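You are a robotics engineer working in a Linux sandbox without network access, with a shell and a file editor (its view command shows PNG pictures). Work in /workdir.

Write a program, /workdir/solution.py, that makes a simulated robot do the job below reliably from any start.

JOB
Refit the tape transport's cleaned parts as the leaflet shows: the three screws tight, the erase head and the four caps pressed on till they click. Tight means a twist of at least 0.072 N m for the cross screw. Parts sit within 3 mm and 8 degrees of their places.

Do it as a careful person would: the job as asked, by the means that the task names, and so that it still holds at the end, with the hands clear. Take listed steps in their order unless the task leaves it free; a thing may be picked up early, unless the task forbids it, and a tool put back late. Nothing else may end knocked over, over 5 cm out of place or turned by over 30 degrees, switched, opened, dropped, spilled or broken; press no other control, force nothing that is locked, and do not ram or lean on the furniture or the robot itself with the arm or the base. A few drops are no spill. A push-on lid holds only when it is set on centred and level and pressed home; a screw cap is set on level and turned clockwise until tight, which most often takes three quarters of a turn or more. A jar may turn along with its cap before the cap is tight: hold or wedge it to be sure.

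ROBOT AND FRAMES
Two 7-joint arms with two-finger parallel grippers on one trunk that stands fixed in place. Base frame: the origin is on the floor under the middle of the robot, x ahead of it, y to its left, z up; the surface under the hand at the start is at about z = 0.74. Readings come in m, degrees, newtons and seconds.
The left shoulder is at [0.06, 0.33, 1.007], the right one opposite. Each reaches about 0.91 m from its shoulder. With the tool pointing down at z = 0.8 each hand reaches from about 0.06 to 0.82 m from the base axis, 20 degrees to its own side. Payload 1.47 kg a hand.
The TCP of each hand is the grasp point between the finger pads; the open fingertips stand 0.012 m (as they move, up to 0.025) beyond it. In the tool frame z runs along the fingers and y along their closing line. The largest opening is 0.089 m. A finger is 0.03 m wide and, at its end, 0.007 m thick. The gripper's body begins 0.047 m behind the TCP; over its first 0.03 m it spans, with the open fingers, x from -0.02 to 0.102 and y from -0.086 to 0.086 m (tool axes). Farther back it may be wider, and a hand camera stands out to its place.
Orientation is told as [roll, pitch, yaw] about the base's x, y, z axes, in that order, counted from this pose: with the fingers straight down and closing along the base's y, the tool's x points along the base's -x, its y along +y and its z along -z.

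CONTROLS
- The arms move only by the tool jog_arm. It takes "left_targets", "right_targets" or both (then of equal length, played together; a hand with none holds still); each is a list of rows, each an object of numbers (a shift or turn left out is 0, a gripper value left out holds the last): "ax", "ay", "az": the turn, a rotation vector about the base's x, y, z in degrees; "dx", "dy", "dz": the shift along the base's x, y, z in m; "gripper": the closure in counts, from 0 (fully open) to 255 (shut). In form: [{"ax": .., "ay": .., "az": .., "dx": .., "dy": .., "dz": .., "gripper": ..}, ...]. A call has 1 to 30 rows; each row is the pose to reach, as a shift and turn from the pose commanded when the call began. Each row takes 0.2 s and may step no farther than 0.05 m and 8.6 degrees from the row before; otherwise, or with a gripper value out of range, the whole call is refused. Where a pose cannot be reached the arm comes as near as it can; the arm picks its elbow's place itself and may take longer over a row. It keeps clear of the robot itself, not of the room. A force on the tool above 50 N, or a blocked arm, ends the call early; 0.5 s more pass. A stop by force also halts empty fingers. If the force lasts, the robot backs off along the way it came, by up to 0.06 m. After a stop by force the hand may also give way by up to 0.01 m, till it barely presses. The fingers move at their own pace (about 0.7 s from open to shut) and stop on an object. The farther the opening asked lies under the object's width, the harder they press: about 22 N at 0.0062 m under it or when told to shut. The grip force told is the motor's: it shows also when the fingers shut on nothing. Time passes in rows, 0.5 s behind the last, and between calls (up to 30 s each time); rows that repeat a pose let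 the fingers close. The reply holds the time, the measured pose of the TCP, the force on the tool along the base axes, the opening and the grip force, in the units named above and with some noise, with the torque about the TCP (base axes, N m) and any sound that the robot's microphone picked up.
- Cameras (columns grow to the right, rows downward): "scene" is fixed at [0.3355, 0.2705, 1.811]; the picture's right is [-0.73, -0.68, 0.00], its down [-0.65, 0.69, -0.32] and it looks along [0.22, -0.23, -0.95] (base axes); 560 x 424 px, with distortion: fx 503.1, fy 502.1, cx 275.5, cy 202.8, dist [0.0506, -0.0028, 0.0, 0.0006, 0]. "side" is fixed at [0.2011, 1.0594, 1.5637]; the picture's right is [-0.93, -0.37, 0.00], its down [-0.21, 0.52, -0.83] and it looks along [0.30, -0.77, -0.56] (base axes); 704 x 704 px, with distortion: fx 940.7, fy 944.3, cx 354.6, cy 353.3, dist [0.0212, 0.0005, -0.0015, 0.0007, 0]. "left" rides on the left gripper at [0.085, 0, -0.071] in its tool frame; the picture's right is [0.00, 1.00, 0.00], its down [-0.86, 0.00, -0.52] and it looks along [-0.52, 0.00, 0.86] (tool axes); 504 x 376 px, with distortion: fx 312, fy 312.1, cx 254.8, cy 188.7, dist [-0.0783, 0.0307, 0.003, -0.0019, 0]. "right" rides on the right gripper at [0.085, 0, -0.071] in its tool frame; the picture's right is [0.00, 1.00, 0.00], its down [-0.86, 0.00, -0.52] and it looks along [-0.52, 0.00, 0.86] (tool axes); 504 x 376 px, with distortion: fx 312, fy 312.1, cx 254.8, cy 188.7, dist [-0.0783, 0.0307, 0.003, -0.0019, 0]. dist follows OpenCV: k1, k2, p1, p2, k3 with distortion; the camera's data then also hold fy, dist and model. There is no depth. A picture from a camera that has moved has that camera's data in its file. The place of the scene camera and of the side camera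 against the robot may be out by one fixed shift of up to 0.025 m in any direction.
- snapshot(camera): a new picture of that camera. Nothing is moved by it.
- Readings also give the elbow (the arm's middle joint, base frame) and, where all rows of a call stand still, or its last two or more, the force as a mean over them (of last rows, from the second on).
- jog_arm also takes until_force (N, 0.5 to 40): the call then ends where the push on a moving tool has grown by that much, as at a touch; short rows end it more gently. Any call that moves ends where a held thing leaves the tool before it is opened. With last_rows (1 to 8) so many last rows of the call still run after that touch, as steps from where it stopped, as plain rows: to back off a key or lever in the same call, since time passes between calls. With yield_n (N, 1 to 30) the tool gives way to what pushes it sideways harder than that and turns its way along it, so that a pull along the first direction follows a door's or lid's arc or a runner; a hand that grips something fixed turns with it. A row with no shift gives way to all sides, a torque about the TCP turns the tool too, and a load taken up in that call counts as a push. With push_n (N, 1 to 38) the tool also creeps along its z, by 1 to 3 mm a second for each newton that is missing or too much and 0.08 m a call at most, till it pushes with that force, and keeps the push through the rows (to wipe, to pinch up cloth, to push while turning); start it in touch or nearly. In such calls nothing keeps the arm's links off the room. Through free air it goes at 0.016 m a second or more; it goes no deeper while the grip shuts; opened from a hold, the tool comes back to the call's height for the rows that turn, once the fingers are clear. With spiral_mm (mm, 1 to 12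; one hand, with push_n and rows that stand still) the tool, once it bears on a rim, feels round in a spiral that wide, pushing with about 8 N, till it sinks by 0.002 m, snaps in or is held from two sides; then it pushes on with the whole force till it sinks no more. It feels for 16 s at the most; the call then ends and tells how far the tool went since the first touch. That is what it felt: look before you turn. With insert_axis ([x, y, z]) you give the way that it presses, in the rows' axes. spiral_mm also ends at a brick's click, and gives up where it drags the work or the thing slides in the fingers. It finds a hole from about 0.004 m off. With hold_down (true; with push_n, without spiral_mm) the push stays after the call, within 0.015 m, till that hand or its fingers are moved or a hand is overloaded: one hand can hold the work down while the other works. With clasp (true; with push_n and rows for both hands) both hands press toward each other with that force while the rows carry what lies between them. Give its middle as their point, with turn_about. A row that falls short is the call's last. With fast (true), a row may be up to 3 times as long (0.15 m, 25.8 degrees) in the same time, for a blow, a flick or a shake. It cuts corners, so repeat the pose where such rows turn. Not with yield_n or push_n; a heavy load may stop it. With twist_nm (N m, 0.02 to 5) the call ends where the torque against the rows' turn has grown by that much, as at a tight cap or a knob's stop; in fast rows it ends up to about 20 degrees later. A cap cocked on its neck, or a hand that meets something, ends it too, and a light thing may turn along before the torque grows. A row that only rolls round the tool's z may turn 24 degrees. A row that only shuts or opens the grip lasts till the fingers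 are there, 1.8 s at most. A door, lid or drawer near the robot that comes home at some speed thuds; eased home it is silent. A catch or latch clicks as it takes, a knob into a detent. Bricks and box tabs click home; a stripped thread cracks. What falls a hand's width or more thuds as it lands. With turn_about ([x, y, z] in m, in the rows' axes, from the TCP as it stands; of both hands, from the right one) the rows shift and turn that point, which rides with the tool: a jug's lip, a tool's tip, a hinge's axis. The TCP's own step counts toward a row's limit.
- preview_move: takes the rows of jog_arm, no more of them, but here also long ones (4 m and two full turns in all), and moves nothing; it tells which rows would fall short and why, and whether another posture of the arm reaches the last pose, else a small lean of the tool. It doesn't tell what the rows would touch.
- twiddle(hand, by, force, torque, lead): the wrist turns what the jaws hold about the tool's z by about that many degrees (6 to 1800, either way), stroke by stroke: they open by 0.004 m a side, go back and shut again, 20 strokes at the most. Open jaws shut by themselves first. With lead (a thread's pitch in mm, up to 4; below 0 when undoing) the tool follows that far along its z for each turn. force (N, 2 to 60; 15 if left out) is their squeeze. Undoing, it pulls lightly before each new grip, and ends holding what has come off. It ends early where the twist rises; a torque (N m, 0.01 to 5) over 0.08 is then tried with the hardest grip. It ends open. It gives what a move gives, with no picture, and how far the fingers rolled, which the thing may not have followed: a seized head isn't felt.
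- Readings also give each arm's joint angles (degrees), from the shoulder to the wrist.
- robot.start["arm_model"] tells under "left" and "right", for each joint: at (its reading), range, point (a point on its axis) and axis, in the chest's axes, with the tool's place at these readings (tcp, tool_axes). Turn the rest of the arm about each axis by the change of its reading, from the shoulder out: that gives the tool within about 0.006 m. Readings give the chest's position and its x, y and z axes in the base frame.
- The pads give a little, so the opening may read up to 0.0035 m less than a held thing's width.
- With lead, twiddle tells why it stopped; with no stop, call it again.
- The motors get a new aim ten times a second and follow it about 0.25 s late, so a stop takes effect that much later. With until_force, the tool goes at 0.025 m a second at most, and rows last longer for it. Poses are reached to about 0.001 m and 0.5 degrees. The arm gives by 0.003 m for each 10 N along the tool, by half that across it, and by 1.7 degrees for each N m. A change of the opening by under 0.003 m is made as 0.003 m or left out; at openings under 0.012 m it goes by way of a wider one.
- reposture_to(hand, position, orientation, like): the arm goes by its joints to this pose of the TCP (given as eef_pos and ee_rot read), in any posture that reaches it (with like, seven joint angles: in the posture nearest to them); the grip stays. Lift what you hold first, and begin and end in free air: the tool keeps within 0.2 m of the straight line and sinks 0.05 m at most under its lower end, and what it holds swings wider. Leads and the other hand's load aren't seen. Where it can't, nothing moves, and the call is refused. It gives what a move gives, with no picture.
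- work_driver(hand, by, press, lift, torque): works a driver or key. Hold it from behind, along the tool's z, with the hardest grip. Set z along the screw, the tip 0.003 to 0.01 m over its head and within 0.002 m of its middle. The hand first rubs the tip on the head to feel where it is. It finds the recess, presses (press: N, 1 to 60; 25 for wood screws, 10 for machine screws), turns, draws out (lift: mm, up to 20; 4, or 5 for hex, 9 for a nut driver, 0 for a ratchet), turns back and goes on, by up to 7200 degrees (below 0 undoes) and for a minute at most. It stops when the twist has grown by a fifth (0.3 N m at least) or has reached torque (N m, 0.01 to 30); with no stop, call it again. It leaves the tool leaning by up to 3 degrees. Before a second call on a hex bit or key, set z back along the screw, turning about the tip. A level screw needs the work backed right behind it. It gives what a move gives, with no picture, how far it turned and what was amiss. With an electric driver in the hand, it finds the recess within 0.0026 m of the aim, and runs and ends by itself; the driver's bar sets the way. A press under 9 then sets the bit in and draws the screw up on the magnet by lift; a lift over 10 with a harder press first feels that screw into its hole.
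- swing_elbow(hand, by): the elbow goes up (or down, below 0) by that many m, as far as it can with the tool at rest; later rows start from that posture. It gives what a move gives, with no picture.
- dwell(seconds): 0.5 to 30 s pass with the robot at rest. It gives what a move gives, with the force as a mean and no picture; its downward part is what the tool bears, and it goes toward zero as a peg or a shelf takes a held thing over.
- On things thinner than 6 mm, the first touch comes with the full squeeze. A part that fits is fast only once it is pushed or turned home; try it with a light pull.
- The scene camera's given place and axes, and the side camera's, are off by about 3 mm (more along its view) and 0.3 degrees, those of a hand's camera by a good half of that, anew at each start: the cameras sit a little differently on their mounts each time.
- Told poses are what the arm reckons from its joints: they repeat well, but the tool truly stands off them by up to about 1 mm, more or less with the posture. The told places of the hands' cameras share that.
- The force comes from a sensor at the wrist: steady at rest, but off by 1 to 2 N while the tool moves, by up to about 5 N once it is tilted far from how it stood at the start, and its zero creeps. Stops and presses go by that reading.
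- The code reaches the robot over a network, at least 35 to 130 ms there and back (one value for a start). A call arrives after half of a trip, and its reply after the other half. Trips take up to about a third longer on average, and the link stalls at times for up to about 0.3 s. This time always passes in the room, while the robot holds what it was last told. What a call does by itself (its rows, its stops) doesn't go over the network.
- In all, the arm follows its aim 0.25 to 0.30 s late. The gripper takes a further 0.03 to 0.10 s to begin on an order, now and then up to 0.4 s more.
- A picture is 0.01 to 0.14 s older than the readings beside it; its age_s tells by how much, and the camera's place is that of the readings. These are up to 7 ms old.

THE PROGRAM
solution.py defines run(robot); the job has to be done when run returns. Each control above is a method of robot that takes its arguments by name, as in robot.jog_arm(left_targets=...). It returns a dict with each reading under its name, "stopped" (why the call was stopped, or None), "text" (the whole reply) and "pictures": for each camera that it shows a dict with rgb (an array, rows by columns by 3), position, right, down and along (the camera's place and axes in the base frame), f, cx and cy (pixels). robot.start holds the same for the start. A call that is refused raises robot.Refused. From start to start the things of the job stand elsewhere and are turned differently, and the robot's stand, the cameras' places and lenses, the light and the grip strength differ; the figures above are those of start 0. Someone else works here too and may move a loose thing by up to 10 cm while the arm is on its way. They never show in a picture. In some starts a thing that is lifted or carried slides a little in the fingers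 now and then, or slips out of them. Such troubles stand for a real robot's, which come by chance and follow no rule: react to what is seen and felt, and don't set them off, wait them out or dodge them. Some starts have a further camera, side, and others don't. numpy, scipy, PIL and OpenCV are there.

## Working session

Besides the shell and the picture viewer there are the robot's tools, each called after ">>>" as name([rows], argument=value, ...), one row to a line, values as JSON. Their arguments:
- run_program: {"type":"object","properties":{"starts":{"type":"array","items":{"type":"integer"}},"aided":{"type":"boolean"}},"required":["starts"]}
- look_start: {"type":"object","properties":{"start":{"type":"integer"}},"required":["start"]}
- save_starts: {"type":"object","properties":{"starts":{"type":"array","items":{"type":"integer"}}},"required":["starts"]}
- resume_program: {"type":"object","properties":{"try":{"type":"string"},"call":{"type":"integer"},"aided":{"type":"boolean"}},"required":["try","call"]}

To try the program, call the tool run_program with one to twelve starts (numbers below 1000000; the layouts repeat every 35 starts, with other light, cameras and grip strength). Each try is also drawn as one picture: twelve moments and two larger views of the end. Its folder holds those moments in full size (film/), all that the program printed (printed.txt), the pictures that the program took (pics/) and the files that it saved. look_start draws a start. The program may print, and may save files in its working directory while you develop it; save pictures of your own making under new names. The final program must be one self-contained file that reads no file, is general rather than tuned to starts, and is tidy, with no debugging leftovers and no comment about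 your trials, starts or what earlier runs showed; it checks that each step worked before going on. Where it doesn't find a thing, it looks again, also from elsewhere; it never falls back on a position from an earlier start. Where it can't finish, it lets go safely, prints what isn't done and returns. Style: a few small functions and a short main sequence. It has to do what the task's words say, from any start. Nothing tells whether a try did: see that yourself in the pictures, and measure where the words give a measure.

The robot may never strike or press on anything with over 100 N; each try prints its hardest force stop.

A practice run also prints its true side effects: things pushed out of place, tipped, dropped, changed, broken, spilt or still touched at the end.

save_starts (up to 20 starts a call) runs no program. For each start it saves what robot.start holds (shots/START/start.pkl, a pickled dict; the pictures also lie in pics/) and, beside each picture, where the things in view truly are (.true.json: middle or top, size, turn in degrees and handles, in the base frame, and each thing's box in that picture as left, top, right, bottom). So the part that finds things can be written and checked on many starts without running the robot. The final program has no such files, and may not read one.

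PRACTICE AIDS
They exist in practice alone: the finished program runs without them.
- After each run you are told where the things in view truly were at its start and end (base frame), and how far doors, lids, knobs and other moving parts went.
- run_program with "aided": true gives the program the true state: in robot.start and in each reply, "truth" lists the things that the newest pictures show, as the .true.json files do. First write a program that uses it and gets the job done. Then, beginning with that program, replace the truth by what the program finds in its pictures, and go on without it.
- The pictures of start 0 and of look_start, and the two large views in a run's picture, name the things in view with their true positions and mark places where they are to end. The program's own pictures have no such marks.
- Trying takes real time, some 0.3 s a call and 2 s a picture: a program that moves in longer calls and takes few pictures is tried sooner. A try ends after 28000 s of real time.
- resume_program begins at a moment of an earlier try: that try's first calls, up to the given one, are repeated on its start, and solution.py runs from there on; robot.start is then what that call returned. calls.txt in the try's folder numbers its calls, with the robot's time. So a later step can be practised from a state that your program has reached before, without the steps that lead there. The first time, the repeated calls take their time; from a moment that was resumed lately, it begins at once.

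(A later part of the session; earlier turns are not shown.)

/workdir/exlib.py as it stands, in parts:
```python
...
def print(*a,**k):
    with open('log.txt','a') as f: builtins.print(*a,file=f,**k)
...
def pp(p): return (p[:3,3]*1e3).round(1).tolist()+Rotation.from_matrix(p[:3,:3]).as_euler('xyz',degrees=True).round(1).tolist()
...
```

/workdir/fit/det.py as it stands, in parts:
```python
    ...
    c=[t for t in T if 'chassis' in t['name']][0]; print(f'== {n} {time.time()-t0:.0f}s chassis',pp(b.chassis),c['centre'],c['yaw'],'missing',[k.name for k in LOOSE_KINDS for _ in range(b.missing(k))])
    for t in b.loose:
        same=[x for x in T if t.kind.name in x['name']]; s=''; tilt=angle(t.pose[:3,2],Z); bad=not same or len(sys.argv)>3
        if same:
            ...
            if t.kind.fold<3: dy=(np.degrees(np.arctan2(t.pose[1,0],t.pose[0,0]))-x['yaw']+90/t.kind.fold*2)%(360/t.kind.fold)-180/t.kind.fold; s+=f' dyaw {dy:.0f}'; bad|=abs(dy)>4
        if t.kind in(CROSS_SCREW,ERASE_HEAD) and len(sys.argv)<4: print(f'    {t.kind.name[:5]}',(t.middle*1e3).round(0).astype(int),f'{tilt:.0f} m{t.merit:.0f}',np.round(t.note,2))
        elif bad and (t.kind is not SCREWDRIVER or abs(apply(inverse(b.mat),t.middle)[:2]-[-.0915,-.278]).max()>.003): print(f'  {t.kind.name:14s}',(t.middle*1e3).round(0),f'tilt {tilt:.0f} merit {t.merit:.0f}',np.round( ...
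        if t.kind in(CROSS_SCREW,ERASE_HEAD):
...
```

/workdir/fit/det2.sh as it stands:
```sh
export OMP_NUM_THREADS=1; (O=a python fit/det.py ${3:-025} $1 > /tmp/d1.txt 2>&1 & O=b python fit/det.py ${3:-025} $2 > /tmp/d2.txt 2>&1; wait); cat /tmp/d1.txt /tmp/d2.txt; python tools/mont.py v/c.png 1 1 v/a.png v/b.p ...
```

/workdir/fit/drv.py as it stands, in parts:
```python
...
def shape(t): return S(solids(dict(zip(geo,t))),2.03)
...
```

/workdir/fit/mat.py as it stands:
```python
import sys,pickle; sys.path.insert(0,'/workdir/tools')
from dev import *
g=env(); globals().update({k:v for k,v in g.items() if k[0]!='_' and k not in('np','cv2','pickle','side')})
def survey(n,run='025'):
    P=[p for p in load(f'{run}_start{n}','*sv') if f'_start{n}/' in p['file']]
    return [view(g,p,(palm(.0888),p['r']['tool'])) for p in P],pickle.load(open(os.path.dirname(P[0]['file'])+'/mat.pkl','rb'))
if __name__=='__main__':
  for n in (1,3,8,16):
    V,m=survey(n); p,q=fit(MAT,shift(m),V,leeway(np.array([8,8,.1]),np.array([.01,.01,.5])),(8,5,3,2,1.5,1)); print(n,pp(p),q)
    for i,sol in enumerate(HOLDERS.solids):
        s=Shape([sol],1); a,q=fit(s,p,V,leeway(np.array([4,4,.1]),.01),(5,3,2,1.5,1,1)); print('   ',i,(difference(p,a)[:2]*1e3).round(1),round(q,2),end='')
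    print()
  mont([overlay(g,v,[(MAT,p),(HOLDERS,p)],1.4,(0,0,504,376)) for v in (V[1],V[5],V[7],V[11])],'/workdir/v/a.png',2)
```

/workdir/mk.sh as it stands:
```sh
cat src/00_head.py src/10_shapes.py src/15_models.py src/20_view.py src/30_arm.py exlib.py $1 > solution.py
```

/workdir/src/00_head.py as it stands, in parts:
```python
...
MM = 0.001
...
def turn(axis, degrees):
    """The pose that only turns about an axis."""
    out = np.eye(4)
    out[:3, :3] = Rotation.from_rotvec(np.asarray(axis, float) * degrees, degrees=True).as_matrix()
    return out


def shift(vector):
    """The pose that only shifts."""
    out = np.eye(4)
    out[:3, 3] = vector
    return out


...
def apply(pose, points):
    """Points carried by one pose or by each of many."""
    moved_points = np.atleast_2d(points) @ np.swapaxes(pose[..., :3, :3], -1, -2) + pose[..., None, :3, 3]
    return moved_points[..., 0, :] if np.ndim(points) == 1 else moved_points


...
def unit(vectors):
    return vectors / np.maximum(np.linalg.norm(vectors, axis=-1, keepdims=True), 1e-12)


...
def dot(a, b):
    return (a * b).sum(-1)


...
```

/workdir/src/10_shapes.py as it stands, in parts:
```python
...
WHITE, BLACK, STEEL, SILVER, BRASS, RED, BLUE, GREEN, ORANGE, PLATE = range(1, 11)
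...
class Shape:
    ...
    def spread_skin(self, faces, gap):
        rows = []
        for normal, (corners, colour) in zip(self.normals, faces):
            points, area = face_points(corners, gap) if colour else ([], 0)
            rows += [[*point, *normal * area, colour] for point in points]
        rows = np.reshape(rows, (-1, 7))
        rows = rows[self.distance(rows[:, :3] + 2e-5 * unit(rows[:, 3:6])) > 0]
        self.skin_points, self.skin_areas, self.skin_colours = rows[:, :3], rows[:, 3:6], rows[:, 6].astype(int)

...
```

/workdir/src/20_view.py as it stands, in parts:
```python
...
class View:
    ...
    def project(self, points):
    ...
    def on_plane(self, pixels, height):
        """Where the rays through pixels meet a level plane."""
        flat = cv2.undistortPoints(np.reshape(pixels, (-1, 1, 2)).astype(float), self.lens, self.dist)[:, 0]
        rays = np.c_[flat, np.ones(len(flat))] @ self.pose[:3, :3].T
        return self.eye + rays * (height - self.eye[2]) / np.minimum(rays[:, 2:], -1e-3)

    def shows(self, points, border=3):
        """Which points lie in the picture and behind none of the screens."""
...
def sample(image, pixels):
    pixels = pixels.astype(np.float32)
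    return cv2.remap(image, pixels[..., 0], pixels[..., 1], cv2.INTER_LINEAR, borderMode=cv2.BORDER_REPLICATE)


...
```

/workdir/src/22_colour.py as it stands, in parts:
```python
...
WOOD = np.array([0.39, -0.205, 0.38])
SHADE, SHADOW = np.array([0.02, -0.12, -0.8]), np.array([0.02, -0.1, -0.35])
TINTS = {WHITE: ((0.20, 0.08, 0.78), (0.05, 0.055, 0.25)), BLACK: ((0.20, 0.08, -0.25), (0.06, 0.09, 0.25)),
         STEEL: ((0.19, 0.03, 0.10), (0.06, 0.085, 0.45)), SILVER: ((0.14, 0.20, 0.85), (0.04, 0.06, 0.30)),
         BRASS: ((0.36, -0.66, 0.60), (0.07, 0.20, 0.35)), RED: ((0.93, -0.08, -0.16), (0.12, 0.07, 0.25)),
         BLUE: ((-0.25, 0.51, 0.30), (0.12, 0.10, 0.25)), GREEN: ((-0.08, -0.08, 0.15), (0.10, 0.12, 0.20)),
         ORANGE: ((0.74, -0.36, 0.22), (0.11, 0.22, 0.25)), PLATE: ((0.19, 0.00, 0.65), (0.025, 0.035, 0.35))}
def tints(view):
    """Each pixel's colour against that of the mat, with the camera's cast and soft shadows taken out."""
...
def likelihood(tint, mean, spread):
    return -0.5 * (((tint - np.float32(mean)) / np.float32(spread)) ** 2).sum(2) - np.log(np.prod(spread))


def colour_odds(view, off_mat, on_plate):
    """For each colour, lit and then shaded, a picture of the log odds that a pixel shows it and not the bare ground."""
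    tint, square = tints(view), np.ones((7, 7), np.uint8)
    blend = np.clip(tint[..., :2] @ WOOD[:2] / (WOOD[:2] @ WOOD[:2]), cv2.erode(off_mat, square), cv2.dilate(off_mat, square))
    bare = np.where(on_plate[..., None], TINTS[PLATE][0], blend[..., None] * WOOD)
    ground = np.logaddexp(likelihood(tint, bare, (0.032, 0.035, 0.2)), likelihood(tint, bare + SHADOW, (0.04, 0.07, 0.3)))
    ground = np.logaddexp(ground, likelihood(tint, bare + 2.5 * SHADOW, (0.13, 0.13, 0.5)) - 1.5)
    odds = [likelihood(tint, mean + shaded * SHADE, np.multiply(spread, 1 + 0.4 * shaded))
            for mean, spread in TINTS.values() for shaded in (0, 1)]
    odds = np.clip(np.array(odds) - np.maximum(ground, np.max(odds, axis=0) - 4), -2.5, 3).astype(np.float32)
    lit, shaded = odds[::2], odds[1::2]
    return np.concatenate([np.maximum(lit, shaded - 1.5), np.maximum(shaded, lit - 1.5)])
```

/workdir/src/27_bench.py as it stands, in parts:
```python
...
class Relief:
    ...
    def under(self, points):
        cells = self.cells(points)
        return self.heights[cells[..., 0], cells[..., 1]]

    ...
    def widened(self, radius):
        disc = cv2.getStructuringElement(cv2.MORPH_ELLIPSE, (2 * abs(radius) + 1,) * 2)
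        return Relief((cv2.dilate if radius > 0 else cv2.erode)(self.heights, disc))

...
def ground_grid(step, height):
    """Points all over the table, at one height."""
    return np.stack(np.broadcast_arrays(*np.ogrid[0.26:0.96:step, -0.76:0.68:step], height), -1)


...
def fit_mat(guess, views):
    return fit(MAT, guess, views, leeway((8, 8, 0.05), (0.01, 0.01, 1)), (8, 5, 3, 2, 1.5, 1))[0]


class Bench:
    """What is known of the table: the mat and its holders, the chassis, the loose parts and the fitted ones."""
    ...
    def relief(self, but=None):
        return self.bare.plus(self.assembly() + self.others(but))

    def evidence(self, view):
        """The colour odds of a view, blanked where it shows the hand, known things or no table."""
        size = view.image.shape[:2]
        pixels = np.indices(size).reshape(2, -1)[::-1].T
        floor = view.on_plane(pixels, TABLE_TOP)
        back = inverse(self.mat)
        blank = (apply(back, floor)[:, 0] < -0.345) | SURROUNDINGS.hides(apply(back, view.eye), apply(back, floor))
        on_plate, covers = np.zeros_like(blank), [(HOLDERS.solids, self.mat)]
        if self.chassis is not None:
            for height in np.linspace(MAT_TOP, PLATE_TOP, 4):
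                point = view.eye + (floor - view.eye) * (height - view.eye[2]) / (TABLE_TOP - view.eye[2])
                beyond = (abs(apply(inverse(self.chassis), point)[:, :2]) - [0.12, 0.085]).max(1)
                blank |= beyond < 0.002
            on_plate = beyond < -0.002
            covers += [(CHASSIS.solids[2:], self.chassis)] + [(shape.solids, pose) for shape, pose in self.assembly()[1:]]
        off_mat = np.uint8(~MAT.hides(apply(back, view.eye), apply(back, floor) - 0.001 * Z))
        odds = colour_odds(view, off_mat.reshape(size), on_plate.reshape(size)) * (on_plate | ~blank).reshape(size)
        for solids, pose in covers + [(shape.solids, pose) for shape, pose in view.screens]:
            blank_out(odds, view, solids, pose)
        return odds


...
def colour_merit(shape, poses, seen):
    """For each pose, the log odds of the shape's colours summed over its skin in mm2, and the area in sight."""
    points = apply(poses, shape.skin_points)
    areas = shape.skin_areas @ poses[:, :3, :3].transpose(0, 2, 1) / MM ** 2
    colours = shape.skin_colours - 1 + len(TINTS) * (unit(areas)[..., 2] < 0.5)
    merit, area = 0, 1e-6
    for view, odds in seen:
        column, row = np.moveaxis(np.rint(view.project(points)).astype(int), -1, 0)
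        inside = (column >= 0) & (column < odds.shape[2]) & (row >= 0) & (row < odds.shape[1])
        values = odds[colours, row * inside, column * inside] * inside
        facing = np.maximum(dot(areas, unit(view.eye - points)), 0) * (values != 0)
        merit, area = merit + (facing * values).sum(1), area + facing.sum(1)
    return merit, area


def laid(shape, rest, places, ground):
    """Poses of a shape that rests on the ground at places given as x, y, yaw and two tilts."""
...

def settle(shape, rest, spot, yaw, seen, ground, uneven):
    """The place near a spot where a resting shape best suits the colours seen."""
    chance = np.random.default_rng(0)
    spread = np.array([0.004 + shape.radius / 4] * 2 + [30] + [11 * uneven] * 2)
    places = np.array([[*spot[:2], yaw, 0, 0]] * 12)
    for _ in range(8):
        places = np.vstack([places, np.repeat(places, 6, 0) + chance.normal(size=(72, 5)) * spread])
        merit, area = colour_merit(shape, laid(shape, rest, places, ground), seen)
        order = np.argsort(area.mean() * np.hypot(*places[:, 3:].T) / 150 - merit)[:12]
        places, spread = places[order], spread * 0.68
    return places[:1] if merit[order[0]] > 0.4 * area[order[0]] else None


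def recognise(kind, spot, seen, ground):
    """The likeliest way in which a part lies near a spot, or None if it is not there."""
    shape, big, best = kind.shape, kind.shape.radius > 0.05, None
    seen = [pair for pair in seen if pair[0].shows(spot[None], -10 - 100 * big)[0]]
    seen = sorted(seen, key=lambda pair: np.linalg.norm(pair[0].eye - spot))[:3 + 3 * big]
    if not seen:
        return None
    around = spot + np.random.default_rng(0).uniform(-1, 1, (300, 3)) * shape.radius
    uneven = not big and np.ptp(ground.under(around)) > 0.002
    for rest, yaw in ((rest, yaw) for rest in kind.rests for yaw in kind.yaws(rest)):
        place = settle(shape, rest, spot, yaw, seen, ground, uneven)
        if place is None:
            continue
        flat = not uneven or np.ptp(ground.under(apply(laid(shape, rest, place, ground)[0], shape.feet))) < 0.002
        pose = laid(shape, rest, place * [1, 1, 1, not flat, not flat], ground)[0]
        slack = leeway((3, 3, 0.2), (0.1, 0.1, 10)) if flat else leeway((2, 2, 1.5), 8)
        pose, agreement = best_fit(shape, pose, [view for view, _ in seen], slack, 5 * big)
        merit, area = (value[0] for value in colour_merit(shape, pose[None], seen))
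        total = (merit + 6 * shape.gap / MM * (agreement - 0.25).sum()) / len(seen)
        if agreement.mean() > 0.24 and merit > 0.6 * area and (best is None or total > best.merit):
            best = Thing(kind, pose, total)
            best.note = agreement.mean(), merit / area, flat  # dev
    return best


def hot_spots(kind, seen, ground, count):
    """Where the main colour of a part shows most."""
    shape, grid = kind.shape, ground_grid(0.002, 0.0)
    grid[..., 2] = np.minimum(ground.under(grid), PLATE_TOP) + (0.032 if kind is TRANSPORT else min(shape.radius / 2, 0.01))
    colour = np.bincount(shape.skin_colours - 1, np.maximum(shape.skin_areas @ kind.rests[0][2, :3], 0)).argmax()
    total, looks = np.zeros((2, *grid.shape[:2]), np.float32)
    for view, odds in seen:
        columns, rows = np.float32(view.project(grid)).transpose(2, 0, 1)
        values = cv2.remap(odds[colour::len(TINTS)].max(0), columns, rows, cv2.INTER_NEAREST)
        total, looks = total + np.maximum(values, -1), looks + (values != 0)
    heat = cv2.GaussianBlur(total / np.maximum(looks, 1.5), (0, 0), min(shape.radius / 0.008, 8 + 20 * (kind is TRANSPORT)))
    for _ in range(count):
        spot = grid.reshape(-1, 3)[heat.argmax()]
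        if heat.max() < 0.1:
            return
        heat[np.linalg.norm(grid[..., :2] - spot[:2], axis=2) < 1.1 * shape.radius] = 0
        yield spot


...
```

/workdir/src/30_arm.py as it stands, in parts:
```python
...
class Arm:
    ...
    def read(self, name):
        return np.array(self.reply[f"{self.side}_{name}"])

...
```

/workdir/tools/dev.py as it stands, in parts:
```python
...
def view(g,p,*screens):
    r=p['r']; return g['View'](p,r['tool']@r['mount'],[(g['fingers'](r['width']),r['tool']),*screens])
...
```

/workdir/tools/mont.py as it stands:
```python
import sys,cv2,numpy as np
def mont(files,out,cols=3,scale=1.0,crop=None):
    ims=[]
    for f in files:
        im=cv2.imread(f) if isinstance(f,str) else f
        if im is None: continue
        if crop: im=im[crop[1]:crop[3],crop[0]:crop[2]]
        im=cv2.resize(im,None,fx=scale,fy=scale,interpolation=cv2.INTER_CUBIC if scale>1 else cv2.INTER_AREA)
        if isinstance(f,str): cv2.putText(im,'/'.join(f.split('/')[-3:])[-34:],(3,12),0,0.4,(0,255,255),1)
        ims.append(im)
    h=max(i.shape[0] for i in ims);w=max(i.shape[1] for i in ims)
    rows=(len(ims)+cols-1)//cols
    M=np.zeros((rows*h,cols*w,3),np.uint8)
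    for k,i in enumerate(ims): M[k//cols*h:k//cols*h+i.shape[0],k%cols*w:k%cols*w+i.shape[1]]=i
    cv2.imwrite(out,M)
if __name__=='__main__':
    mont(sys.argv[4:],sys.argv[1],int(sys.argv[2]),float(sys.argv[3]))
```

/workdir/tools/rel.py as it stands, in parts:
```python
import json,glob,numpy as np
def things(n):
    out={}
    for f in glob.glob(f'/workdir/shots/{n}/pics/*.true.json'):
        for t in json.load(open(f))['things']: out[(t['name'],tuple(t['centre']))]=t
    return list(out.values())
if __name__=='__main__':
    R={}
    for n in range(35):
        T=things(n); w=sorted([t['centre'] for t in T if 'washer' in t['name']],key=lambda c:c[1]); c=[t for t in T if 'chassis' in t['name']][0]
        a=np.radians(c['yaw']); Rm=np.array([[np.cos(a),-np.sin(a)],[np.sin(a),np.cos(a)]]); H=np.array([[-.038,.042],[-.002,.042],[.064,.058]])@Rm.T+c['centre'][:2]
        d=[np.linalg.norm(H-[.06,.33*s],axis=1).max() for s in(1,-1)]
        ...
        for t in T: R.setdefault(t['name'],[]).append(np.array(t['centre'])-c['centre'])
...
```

View /workdir/v/c.png

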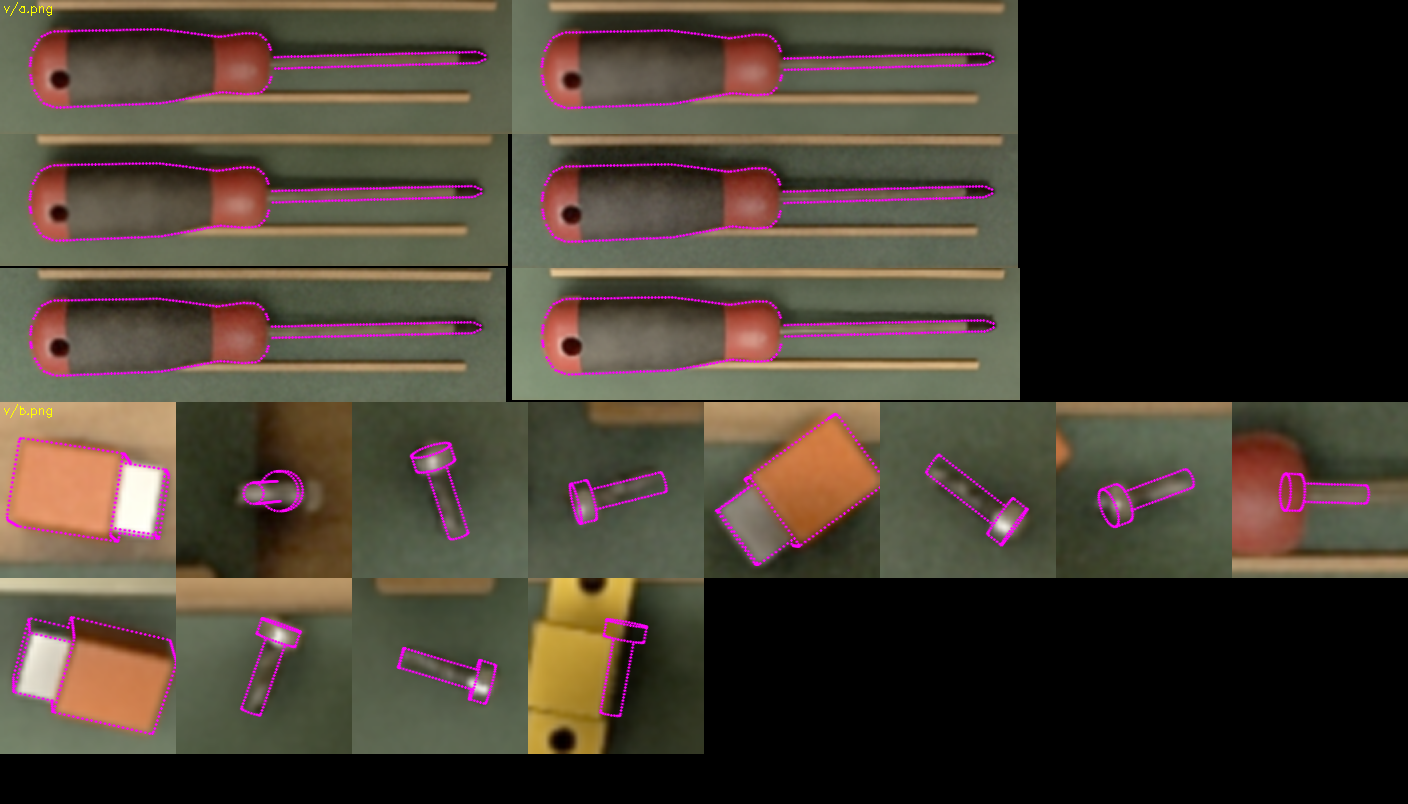

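```bash
cd /workdir; sed -i 's/kind.shape.radius > 0.05, None/bool(kind.shape.radius > 0.05), None/; s/\[:, 0\] < -0.345/[:, 0] < -0.41/; s/np.ogrid\[0.26:0.96:step/np.ogrid[0.22:0.96:step/' src/27_bench.py
python - <<'E'
s=open('/workdir/fit/det.py').read()
s=s.replace("    for t in b.loose:\n","    print('   merit/skin',{k.name[:6]:round(float(min([t.merit for t in b.loose if t.kind is k] or [0])/np.linalg.norm(k.shape.skin_areas,axis=1).sum()*1e-6),2) for k in LOOSE_KINDS}.values())\n    for t in b.loose:\n")
s=s.replace("if t.kind in(CROSS_SCREW,ERASE_HEAD) and len","if t.kind in(CROSS_SCREW,) and len").replace("elif bad and (t.kind is not","elif bad and t.kind is not ERASE_HEAD and (t.kind is not")
open('/workdir/fit/det.py','w').write(s)
E
sh fit/det2.sh 1,9,3 6,7,8
```

```text
== 1 84s chassis [720.4, -117.7, 779.9, -0.1, 0.0, 95.7] [0.72, -0.118, 0.781] 96.0 missing []
   merit/skin dict_values([0.37, 1.36, 0.92, 0.9, 0.54, 0.84, 0.53, 0.74, 0.53, 0.75, 0.21, 0.3])
    screw [ 648 -473  751] 83 m214 [0.38 1.48 1.  ]
    screw [ 654 -514  751] 83 m182 [0.35 1.29 1.  ]
    screw [ 722 -343  751] 83 m123 [0.34 1.1  1.  ]
== 9 85s chassis [663.3, -109.4, 779.3, -0.0, -0.0, -90.0] [0.663, -0.11, 0.781] -90.0 missing ['screw']
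   merit/skin dict_values([0.37, 1.54, 1.06, 1.02, 0.45, 0.73, 0.49, 0.32, 0.44, 0.67, 0.28, 0.42])
  retaining cap  [ 781. -469.  747.] tilt 90 merit 479 [0.42 2.24 1.  ] err [ 0.6  0.7 -0.1] true tilt 86 yaw -112.0
  guide roller   [407. -21. 748.] tilt 90 merit 388 [0.33 0.8  1.  ] err [-3.4  0.1 -3. ] true tilt 0 yaw -103.0
    screw [ 668 -519  751] 83 m172 [0.36 1.48 1.  ]
    screw [ 668 -334  751] 82 m171 [0.31 1.6  1.  ]
== 3 88s chassis [644.2, 5.0, 778.9, -0.1, 0.0, 2.1] [0.644, 0.005, 0.781] 2.0 missing ['screw']
   merit/skin dict_values([0.37, 1.55, 0.9, 0.73, 0.56, 0.72, 0.39, 0.54, 0.59, 0.55, 0.62, 0.25])
    screw [ 733 -430  751] 82 m211 [0.37 1.5  1.  ]
    screw [ 748 -217  751] 83 m103 [0.31 0.71 1.  ]
== 6 78s chassis [556.0, -129.6, 779.4, -0.1, 0.0, -164.1] [0.556, -0.13, 0.781] -164.0 missing []
   merit/skin dict_values([0.37, 1.0, 0.98, 0.98, 0.8, 0.89, 0.51, 0.66, 0.78, 0.64, 0.73, 0.27])
    screw [ 715 -282  751] 82 m196 [0.36 1.39 1.  ]
    screw [ 732 -591  759] 160 m136 [0.37 0.98 0.  ]
    screw [ 684 -425  751] 83 m110 [0.45 1.56 1.  ]
== 7 80s chassis [663.1, -159.7, 780.1, -0.0, 0.0, -90.0] [0.663, -0.16, 0.781] -90.0 missing []
   merit/skin dict_values([0.39, 1.45, 0.98, 0.81, 0.55, 0.71, 0.49, 0.73, 0.75, 0.67, 0.6, 0.01])
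    screw [ 746 -474  751] 82 m247 [0.37 1.8  1.  ]
    screw [ 624 -379  751] 82 m165 [0.4  1.17 1.  ]
    screw [ 543 -359  751] 82 m3 [0.25 0.64 1.  ]
== 8 88s chassis [672.4, -68.2, 779.7, -0.0, -0.1, 88.9] [0.672, -0.068, 0.781] 89.0 missing []
   merit/skin dict_values([0.38, 1.42, 1.09, 1.0, 0.77, 0.85, 0.49, 0.67, 0.48, 0.31, 0.59, 0.01])
    screw [ 751 -448  751] 82 m223 [0.4  1.46 1.  ]
    screw [ 682 -333  751] 82 m151 [0.45 1.18 1.  ]
    screw [ 570 -155  758] 180 m6 [0.26 1.29 1.  ]
```

View /workdir/v/c.png

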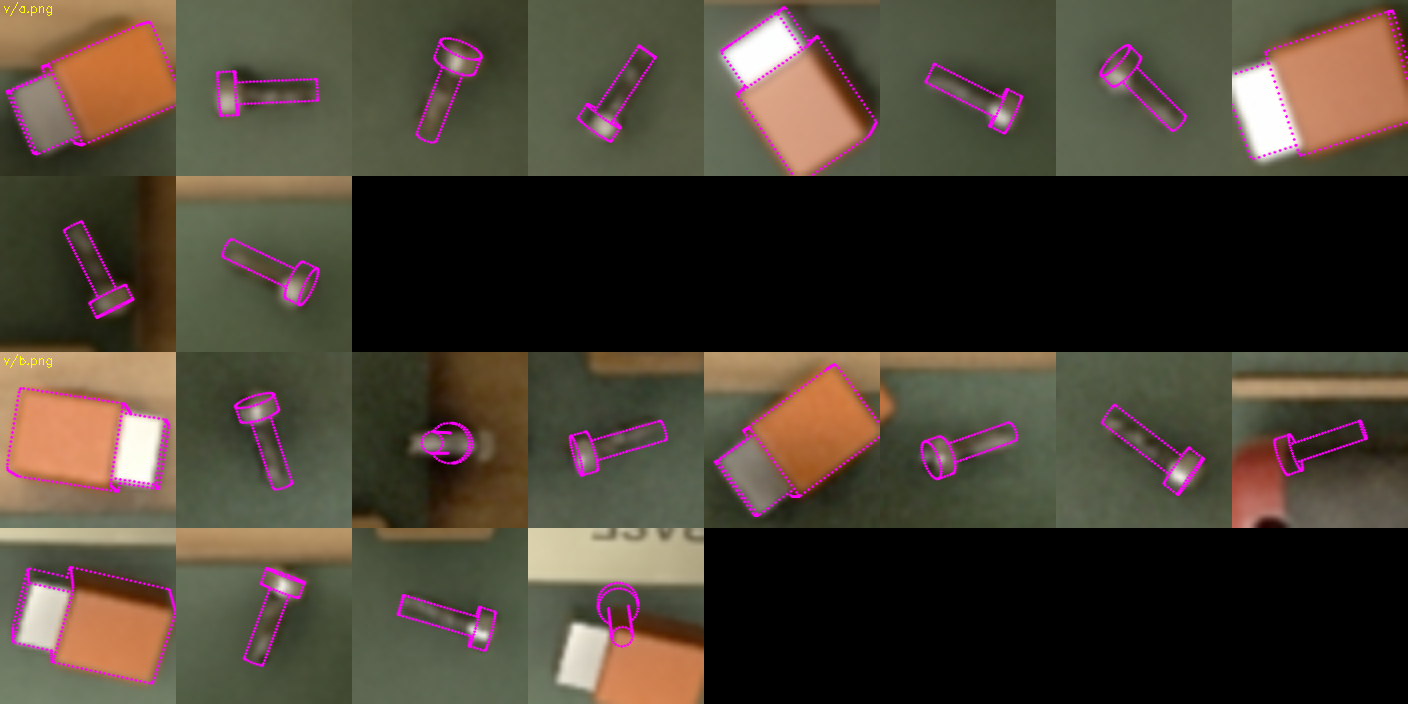

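```bash
cd /workdir; cat > fit/ev2.py <<'E'
import sys,time; sys.path.insert(0,'/workdir/fit')
from mat import *
from rel import things
I=[]
for n in map(int,sys.argv[1].split(',')):
  V,m=survey(n); V=V[:12]; b=Bench(fit_mat(shift(m),V)); c=[t for t in things(n%35) if 'chassis' in t['name']][0]
  b.chassis=shift([*c['centre'][:2],PLATE_TOP])@turn(Z,c['yaw'])
  for i in map(int,sys.argv[2].split(',')):
    v=V[i]; o=b.evidence(v); s=np.clip(o[STEEL-1::10].max(0),0,3)/3; im=(255*(v.image[...,::-1]/255)**.6); im[...,2]+=0*s; im[(o==0).all(0)]*=.7
    I+=[np.clip(im,0,255).astype(np.uint8)[:300,60:]]
mont(I,'/workdir/v/a.png',len(sys.argv[2].split(',')))
E
python fit/ev2.py 9,3,7,8 6,10,11
```

```text
(no output)
```

View /workdir/v/a.png

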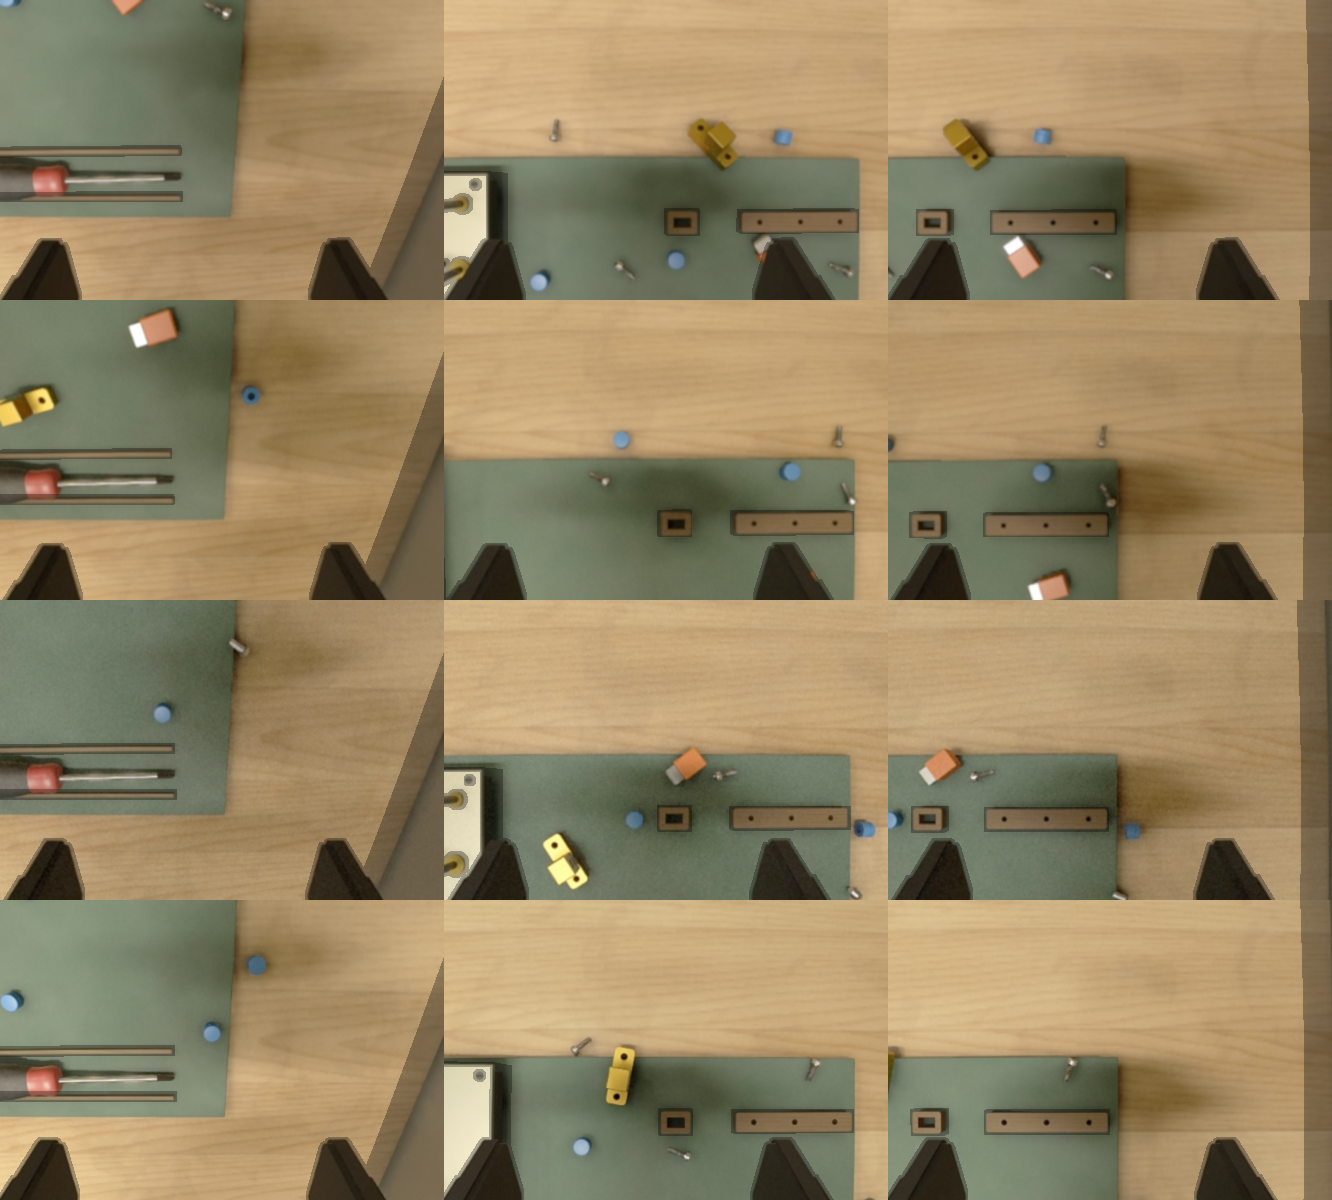

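```bash
cd /workdir; cat > fit/dbg3.py <<'E'
import sys,time; sys.path.insert(0,'/workdir/fit')
from mat import *
from rel import things
I=[]
for n,i,px in ((9,10,(171,130)),(3,10,(454,136)),(8,10,(197,146)),(7,6,(298,47))):
    V,m=survey(n); V=V[:12]; b=Bench(fit_mat(shift(m),V)); v=V[i]; o=b.evidence(v); t=tints(v); spot=v.on_plane([px],.744)[0]
    w=np.s_[px[1]-12:px[1]+13,px[0]-12:px[0]+13]; d=t[w].reshape(-1,3); k=np.argsort(d[:,0])[:60]; print(n,spot,np.median(d,0).round(2),np.median(d[k],0).round(2),o[2][w].ravel()[k].mean().round(2))
    I+=[cv2.resize(v.image[w][...,::-1].astype(np.uint8),None,fx=8,fy=8,interpolation=0),cv2.resize(cv2.applyColorMap(np.uint8((o[2][w]+3)*42),cv2.COLORMAP_JET),None,fx=8,fy=8,interpolation=0)]
    seen=[(v,b.evidence(v)) for v in V]; r=recognise(CROSS_SCREW,spot,seen,b.relief().widened(-1)); print(r and (pp(r.pose),r.merit,r.note))
mont(I,'/workdir/v/a.png',4)
E
python fit/dbg3.py
```

```text
9 [ 0.7866 -0.2718  0.744 ] [ 0.37 -0.16  0.33] [ 0.28 -0.    0.  ] 2.72
None
3 [ 0.7838 -0.4278  0.744 ] [ 0.4  -0.23  0.31] [ 0.27 -0.03  0.13] 2.69
None
8 [ 0.7727 -0.2507  0.744 ] [ 0.37 -0.12  0.2 ] [ 0.12 -0.01  0.02] -1.67
None
7 [ 0.6388 -0.5932  0.744 ] [ 0.32 -0.19 -0.13] [-0.04 -0.17 -0.35] -2.5
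None
```

View /workdir/v/a.png

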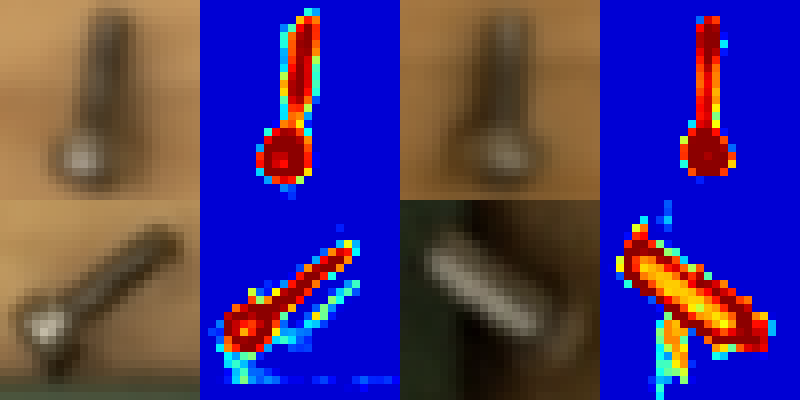

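```bash
cd /workdir; python - <<'E'
s=open('src/27_bench.py').read()
s=s.replace("facing = np.maximum(dot(areas, unit(view.eye - points)), 0) * (values != 0)","facing = 1.5 * sizes * np.maximum(dot(normals, unit(view.eye - points)), 0) ** 2 * (values != 0)")
s=s.replace('''    areas = shape.skin_areas @ poses[:, :3, :3].transpose(0, 2, 1) / MM ** 2
    colours = shape.skin_colours - 1 + len(TINTS) * (unit(areas)[..., 2] < 0.5)''','''    normals, sizes = shape.skin_normals @ poses[:, :3, :3].transpose(0, 2, 1), shape.skin_sizes
    colours = shape.skin_colours - 1 + len(TINTS) * (normals[..., 2] < 0.5)''')
s=s.replace("np.maximum(shape.skin_areas @ kind.rests[0][2, :3], 0))","shape.skin_sizes * np.maximum(shape.skin_normals @ kind.rests[0][2, :3], 0))")
s=s.replace("merit > 0.6 * area and (best is None or total > best.merit):","merit > 0.5 * area and total > (best.merit if best else 0.1 * shape.skin_sizes.sum()):")
s=s.replace("merit[order[0]] > 0.4 * area[order[0]]","merit[order[0]] > 0.3 * area[order[0]]")
open('src/27_bench.py','w').write(s)
s=open('src/10_shapes.py').read()
s=s.replace("rows += [[*point, *normal * area, colour] for point in points]","rows += [[*point, *normal, area / MM ** 2, colour] for point in points]").replace("np.reshape(rows, (-1, 7))","np.reshape(rows, (-1, 8))").replace("2e-5 * unit(rows[:, 3:6])","2e-5 * rows[:, 3:6]")
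s=s.replace("        self.skin_points, self.skin_areas, self.skin_colours = rows[:, :3], rows[:, 3:6], rows[:, 6].astype(int)","        self.skin_points, self.skin_normals = rows[:, :3], rows[:, 3:6]\n        self.skin_sizes, self.skin_colours = rows[:, 6], rows[:, 7].astype(int)")
open('src/10_shapes.py','w').write(s)
s=open('src/22_colour.py').read()
s=s.replace('''    odds = [likelihood(tint, mean + shaded * SHADE, np.multiply(spread, 1 + 0.4 * shaded))
            for mean, spread in TINTS.values() for shaded in (0, 1)]''','''    mirrored = {STEEL: blend[..., None] * WOOD * 0.3}
    odds = [likelihood(tint - mirrored.get(colour, 0), mean + shaded * SHADE, np.multiply(spread, 1 + 0.4 * shaded))
            for colour, (mean, spread) in TINTS.items() for shaded in (0, 1)]''').replace("-2.5, 3).astype","-2, 3).astype")
open('src/22_colour.py','w').write(s)
s=open('fit/det.py').read()
s=s.replace("np.linalg.norm(k.shape.skin_areas,axis=1).sum()*1e-6","k.shape.skin_sizes.sum()")
open('fit/det.py','w').write(s)
E
python fit/dbg3.py
```

```text
9 [ 0.7866 -0.2718  0.744 ] [ 0.37 -0.16  0.33] [ 0.28 -0.    0.  ] 2.66
([796.8, -272.8, 742.1, 0.0, 82.5, 173.1], np.float64(200.7060671816155), (np.float64(0.4477215173239853), np.float64(1.8757494136595703), True))
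3 [ 0.7838 -0.4278  0.744 ] [ 0.4  -0.23  0.31] [ 0.27 -0.03  0.13] 2.87
([793.5, -430.0, 742.1, -0.0, 82.5, 167.6], np.float64(189.9899161122081), (np.float64(0.39665289335265336), np.float64(1.0855409307585318), True))
8 [ 0.7727 -0.2507  0.744 ] [ 0.37 -0.12  0.2 ] [ 0.12 -0.01  0.02] -1.71
([780.3, -258.1, 742.1, 0.0, 82.5, 131.9], np.float64(189.14158389776972), (np.float64(0.47722009959493217), np.float64(0.6608333466022525), np.True_))
7 [ 0.6388 -0.5932  0.744 ] [ 0.32 -0.19 -0.13] [-0.04 -0.17 -0.35] -2.0
None
```

```bash
cd /workdir; python - <<'E'
s=open('src/27_bench.py').read()
a=s.index('def settle'); b=s.index('def recognise')
s=s[:a]+'''def settle(shape, rest, spot, yaw, seen, ground, uneven):
    """The place near a spot where a shape lies low and best suits the colours seen."""
    chance = np.random.default_rng(0)
    spread = np.array([0.004 + shape.radius / 4] * 2 + [30] + [20 * uneven] * 2)
    places = np.array([[*spot[:2], yaw, 0, 0]] * 12)
    for _ in range(8 + 4 * uneven):
        places = np.vstack([places, np.repeat(places, 6, 0) + chance.normal(size=(72, 5)) * spread])
        poses = laid(shape, rest, places, ground)
        merit, area = colour_merit(shape, poses, seen)
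        unrest = np.hypot(*places[:, 3:].T) / 400 + apply(poses, shape.middle)[:, 2] / 0.02
        order = np.argsort(area.mean() * unrest - merit)[:12]
        places, spread = places[order], spread * (0.76 if uneven else 0.68)
    return places[:1] if merit[order[0]] > 0.3 * area[order[0]] else None


'''+s[b:]
s=s.replace("uneven = not big and np.ptp(ground.under(around)) > 0.002","uneven = bool(not big and np.ptp(ground.under(around)) > 0.002)")
open('src/27_bench.py','w').write(s)
E
sh fit/det2.sh 2,20,4,5,12,16 6,7,8,9,3,1
```

```text
== 2 83s chassis [663.3, -159.9, 779.8, 0.0, 0.0, -90.1] [0.663, -0.16, 0.781] -90.0 missing []
   merit/skin dict_values([0.41, 1.75, 1.23, 1.19, 0.55, 0.74, 0.58, 0.63, 0.71, 0.6, 0.63, 0.43])
    screw [ 555 -279  751] 82 m219 [0.39 1.52 1.  ]
    screw [ 602 -412  751] 82 m202 [0.38 1.3  1.  ]
    screw [ 751 -338  751] 82 m173 [0.41 1.27 1.  ]
== 20 85s chassis [713.2, 40.3, 779.3, -0.1, -0.1, -90.0] [0.713, 0.04, 0.781] -90.0 missing ['screw', 'screw']
   merit/skin dict_values([0.41, 1.16, 1.44, 0.8, 0.7, 0.98, 0.59, 0.26, 0.74, 0.72, 0.28, 0.44])
    screw [ 820 -380  748] 112 m178 [0.41 0.87 0.  ]
== 4 74s chassis [663.0, -59.6, 779.9, 0.1, -0.0, -90.0] [0.663, -0.06, 0.781] -90.0 missing []
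   merit/skin dict_values([0.42, 1.9, 1.36, 1.42, 0.87, 1.19, 0.49, 0.93, 0.92, 0.79, 0.62, 0.41])
    screw [ 629 -297  751] 83 m263 [0.35 2.17 1.  ]
    screw [ 746 -478  751] 83 m235 [0.38 1.66 1.  ]
    screw [ 783 -213  743] 82 m167 [0.42 1.34 1.  ]
== 5 68s chassis [631.1, -25.3, 779.5, -0.0, 0.0, 179.7] [0.631, -0.026, 0.781] 180.0 missing []
   merit/skin dict_values([0.41, 1.93, 1.49, 1.1, 0.82, 1.28, 0.59, 0.63, 0.75, 0.69, 0.64, 0.6])
    screw [ 584 -324  751] 83 m241 [0.34 1.8  1.  ]
    screw [ 751 -325  751] 83 m241 [0.34 1.81 1.  ]
    screw [ 580 -219  751] 82 m246 [0.36 1.71 1.  ]
== 12 76s chassis [564.5, 0.5, 779.7, 0.0, -0.0, 89.9] [0.564, -0.001, 0.781] 90.0 missing []
   merit/skin dict_values([0.41, 1.74, 1.28, 1.24, 0.84, 0.53, 0.58, 0.67, 0.89, 0.77, 0.43, 0.19])
  supply reel    [704.  64. 759.] tilt 0 merit 8441 [0.43 2.86 1.  ] err [0.7 2.4 0.5] true tilt 0 yaw -36.0
  retaining cap  [ 763. -236.  756.] tilt 2 merit 751 [0.6  2.79 0.  ] err [1.  1.6 2.7] true tilt 0 yaw 105.0
    screw [ 647 -340  751] 82 m188 [0.34 1.3  1.  ]
    screw [ 588 -192  751] 82 m145 [0.38 1.02 1.  ]
    screw [ 776 -364  743] 82 m76 [0.28 0.55 1.  ]
== 16 87s chassis [604.5, -210.2, 780.2, 0.0, 0.0, -2.4] [0.604, -0.21, 0.781] -2.0 missing []
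   merit/skin dict_values([0.42, 2.21, 0.96, 1.16, 0.68, 1.19, 0.61, 0.9, 0.48, 0.42, 0.31, 0.41])
  retaining cap  [ 659. -607.  753.] tilt 4 merit 550 [0.59 2.9  0.  ] err [-0.2 -0.4 -0.3] true tilt 0 yaw 25.0
    screw [ 753 -418  750] 86 m203 [0.35 1.4  0.  ]
    screw [ 719 -409  751] 83 m287 [0.37 2.04 1.  ]
    screw [ 668 -539  751] 82 m167 [0.4  1.88 1.  ]
== 6 83s chassis [556.0, -129.6, 779.4, -0.1, 0.0, -164.1] [0.556, -0.13, 0.781] -164.0 missing []
   merit/skin dict_values([0.41, 1.32, 1.13, 1.27, 0.88, 1.15, 0.59, 0.75, 0.93, 0.71, 0.71, 0.31])
    screw [ 715 -282  751] 82 m231 [0.37 1.59 1.  ]
    screw [ 732 -594  751] 141 m229 [0.49 1.13 0.  ]
    screw [ 684 -425  751] 83 m125 [0.45 1.81 1.  ]
== 7 81s chassis [663.1, -159.7, 780.1, -0.0, 0.0, -90.0] [0.663, -0.16, 0.781] -90.0 missing ['screw']
   merit/skin dict_values([0.43, 1.8, 1.22, 1.07, 0.62, 0.87, 0.58, 0.87, 0.77, 0.7, 0.62, 0.49])
    screw [ 746 -474  751] 82 m275 [0.37 2.01 1.  ]
    screw [ 624 -379  751] 82 m198 [0.4  1.46 1.  ]
== 8 84s chassis [672.4, -68.2, 779.7, -0.0, -0.1, 88.9] [0.672, -0.068, 0.781] 89.0 missing []
   merit/skin dict_values([0.42, 1.74, 1.47, 1.34, 0.87, 1.06, 0.58, 0.74, 0.59, 0.32, 0.59, 0.46])
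    screw [ 751 -448  751] 82 m268 [0.41 1.66 1.  ]
    screw [ 774 -251  743] 82 m188 [0.48 0.64 1.  ]
    screw [ 682 -333  751] 82 m184 [0.45 1.59 1.  ]
== 9 82s chassis [663.3, -109.4, 779.3, -0.0, -0.0, -90.0] [0.663, -0.11, 0.781] -90.0 missing []
   merit/skin dict_values([0.41, 2.01, 1.34, 1.4, 0.44, 0.86, 0.54, 0.38, 0.49, 0.71, 0.37, 0.49])
  retaining cap  [ 781. -469.  747.] tilt 90 merit 567 [0.41 2.64 1.  ] err [ 0.5  0.6 -0.1] true tilt 86 yaw -112.0
    screw [ 668 -334  751] 82 m205 [0.3  1.88 1.  ]
    screw [ 787 -272  743] 82 m199 [0.45 1.86 1.  ]
    screw [ 668 -519  751] 83 m211 [0.36 1.75 1.  ]
== 3 83s chassis [644.2, 5.0, 778.9, -0.1, 0.1, 2.1] [0.644, 0.005, 0.781] 2.0 missing []
   merit/skin dict_values([0.4, 2.06, 1.13, 0.94, 0.6, 0.86, 0.46, 0.67, 0.71, 0.56, 0.63, 0.34])
  retaining cap  [ 608. -457.  746.] tilt 0 merit 530 [0.54 2.35 1.  ] err [ 0.5 -0.8  0.5] true tilt 180 yaw 90.0
  thrust washer  [613. 180. 756.] tilt 4 merit 390 [0.57 2.97 0.  ] err [0.2 0.2 0.2] true tilt 0 yaw -90.0
    screw [ 734 -431  751] 82 m243 [0.35 1.72 1.  ]
    screw [ 784 -428  743] 83 m191 [0.4  1.09 1.  ]
    screw [ 748 -217  751] 83 m139 [0.31 1.05 1.  ]
== 1 89s chassis [720.4, -117.7, 779.9, -0.1, 0.0, 95.7] [0.72, -0.118, 0.781] 96.0 missing []
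   merit/skin dict_values([0.4, 1.75, 1.21, 1.14, 0.52, 1.05, 0.63, 0.94, 0.61, 0.76, 0.18, 0.38])
    screw [ 648 -473  751] 82 m252 [0.38 1.76 1.  ]
    screw [ 654 -514  751] 83 m204 [0.35 1.44 1.  ]
    screw [ 722 -343  751] 83 m153 [0.35 1.4  1.  ]
```

```bash
cd /workdir; cat > fit/zoom.py <<'E'
import sys,time; sys.path.insert(0,'/workdir/fit')
from mat import *
I=[]
V,m=survey(20); I+=[(255*(V[i].image[:300,60:,::-1]/255)**.6).astype(np.uint8) for i in (6,10,11)]
J=[]
for n,p in((7,(.639,-.593,.746)),(6,(.732,-.594,.748)),(20,(.82,-.38,.746)),(3,(.608,-.457,.75))):
    V,m=survey(n); p=np.array(p)
    for v in sorted((v for v in V[:12] if v.shows(p[None],4)[0]),key=lambda v:np.linalg.norm(v.eye-p))[:2]:
        u=v.project(p); im=cv2.getRectSubPix(v.image,(41,41),tuple(map(float,u))); J.append(cv2.resize((255*(im[...,::-1]/255)**.6).astype(np.uint8),None,fx=4,fy=4,interpolation=2))
        if n==3: print(sample(tints(v),v.project(p+np.array([[0,0,.001],[.001,0,.001],[0,.001,.001],[.005,0,.001]]))[None]))
cv2.imwrite('/workdir/v/a.png',np.hstack(I)); cv2.imwrite('/workdir/v/b.png',np.hstack(J))
E
python fit/zoom.py; python tools/mont.py v/c.png 1 1 v/a.png v/b.png
```

```text
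[[[-0.5494  0.7563 -1.0175]
  [-0.7003  0.712  -0.7919]
  [-0.5349  0.6882 -0.9569]
  [-0.3403  0.5109  0.1878]]]
```

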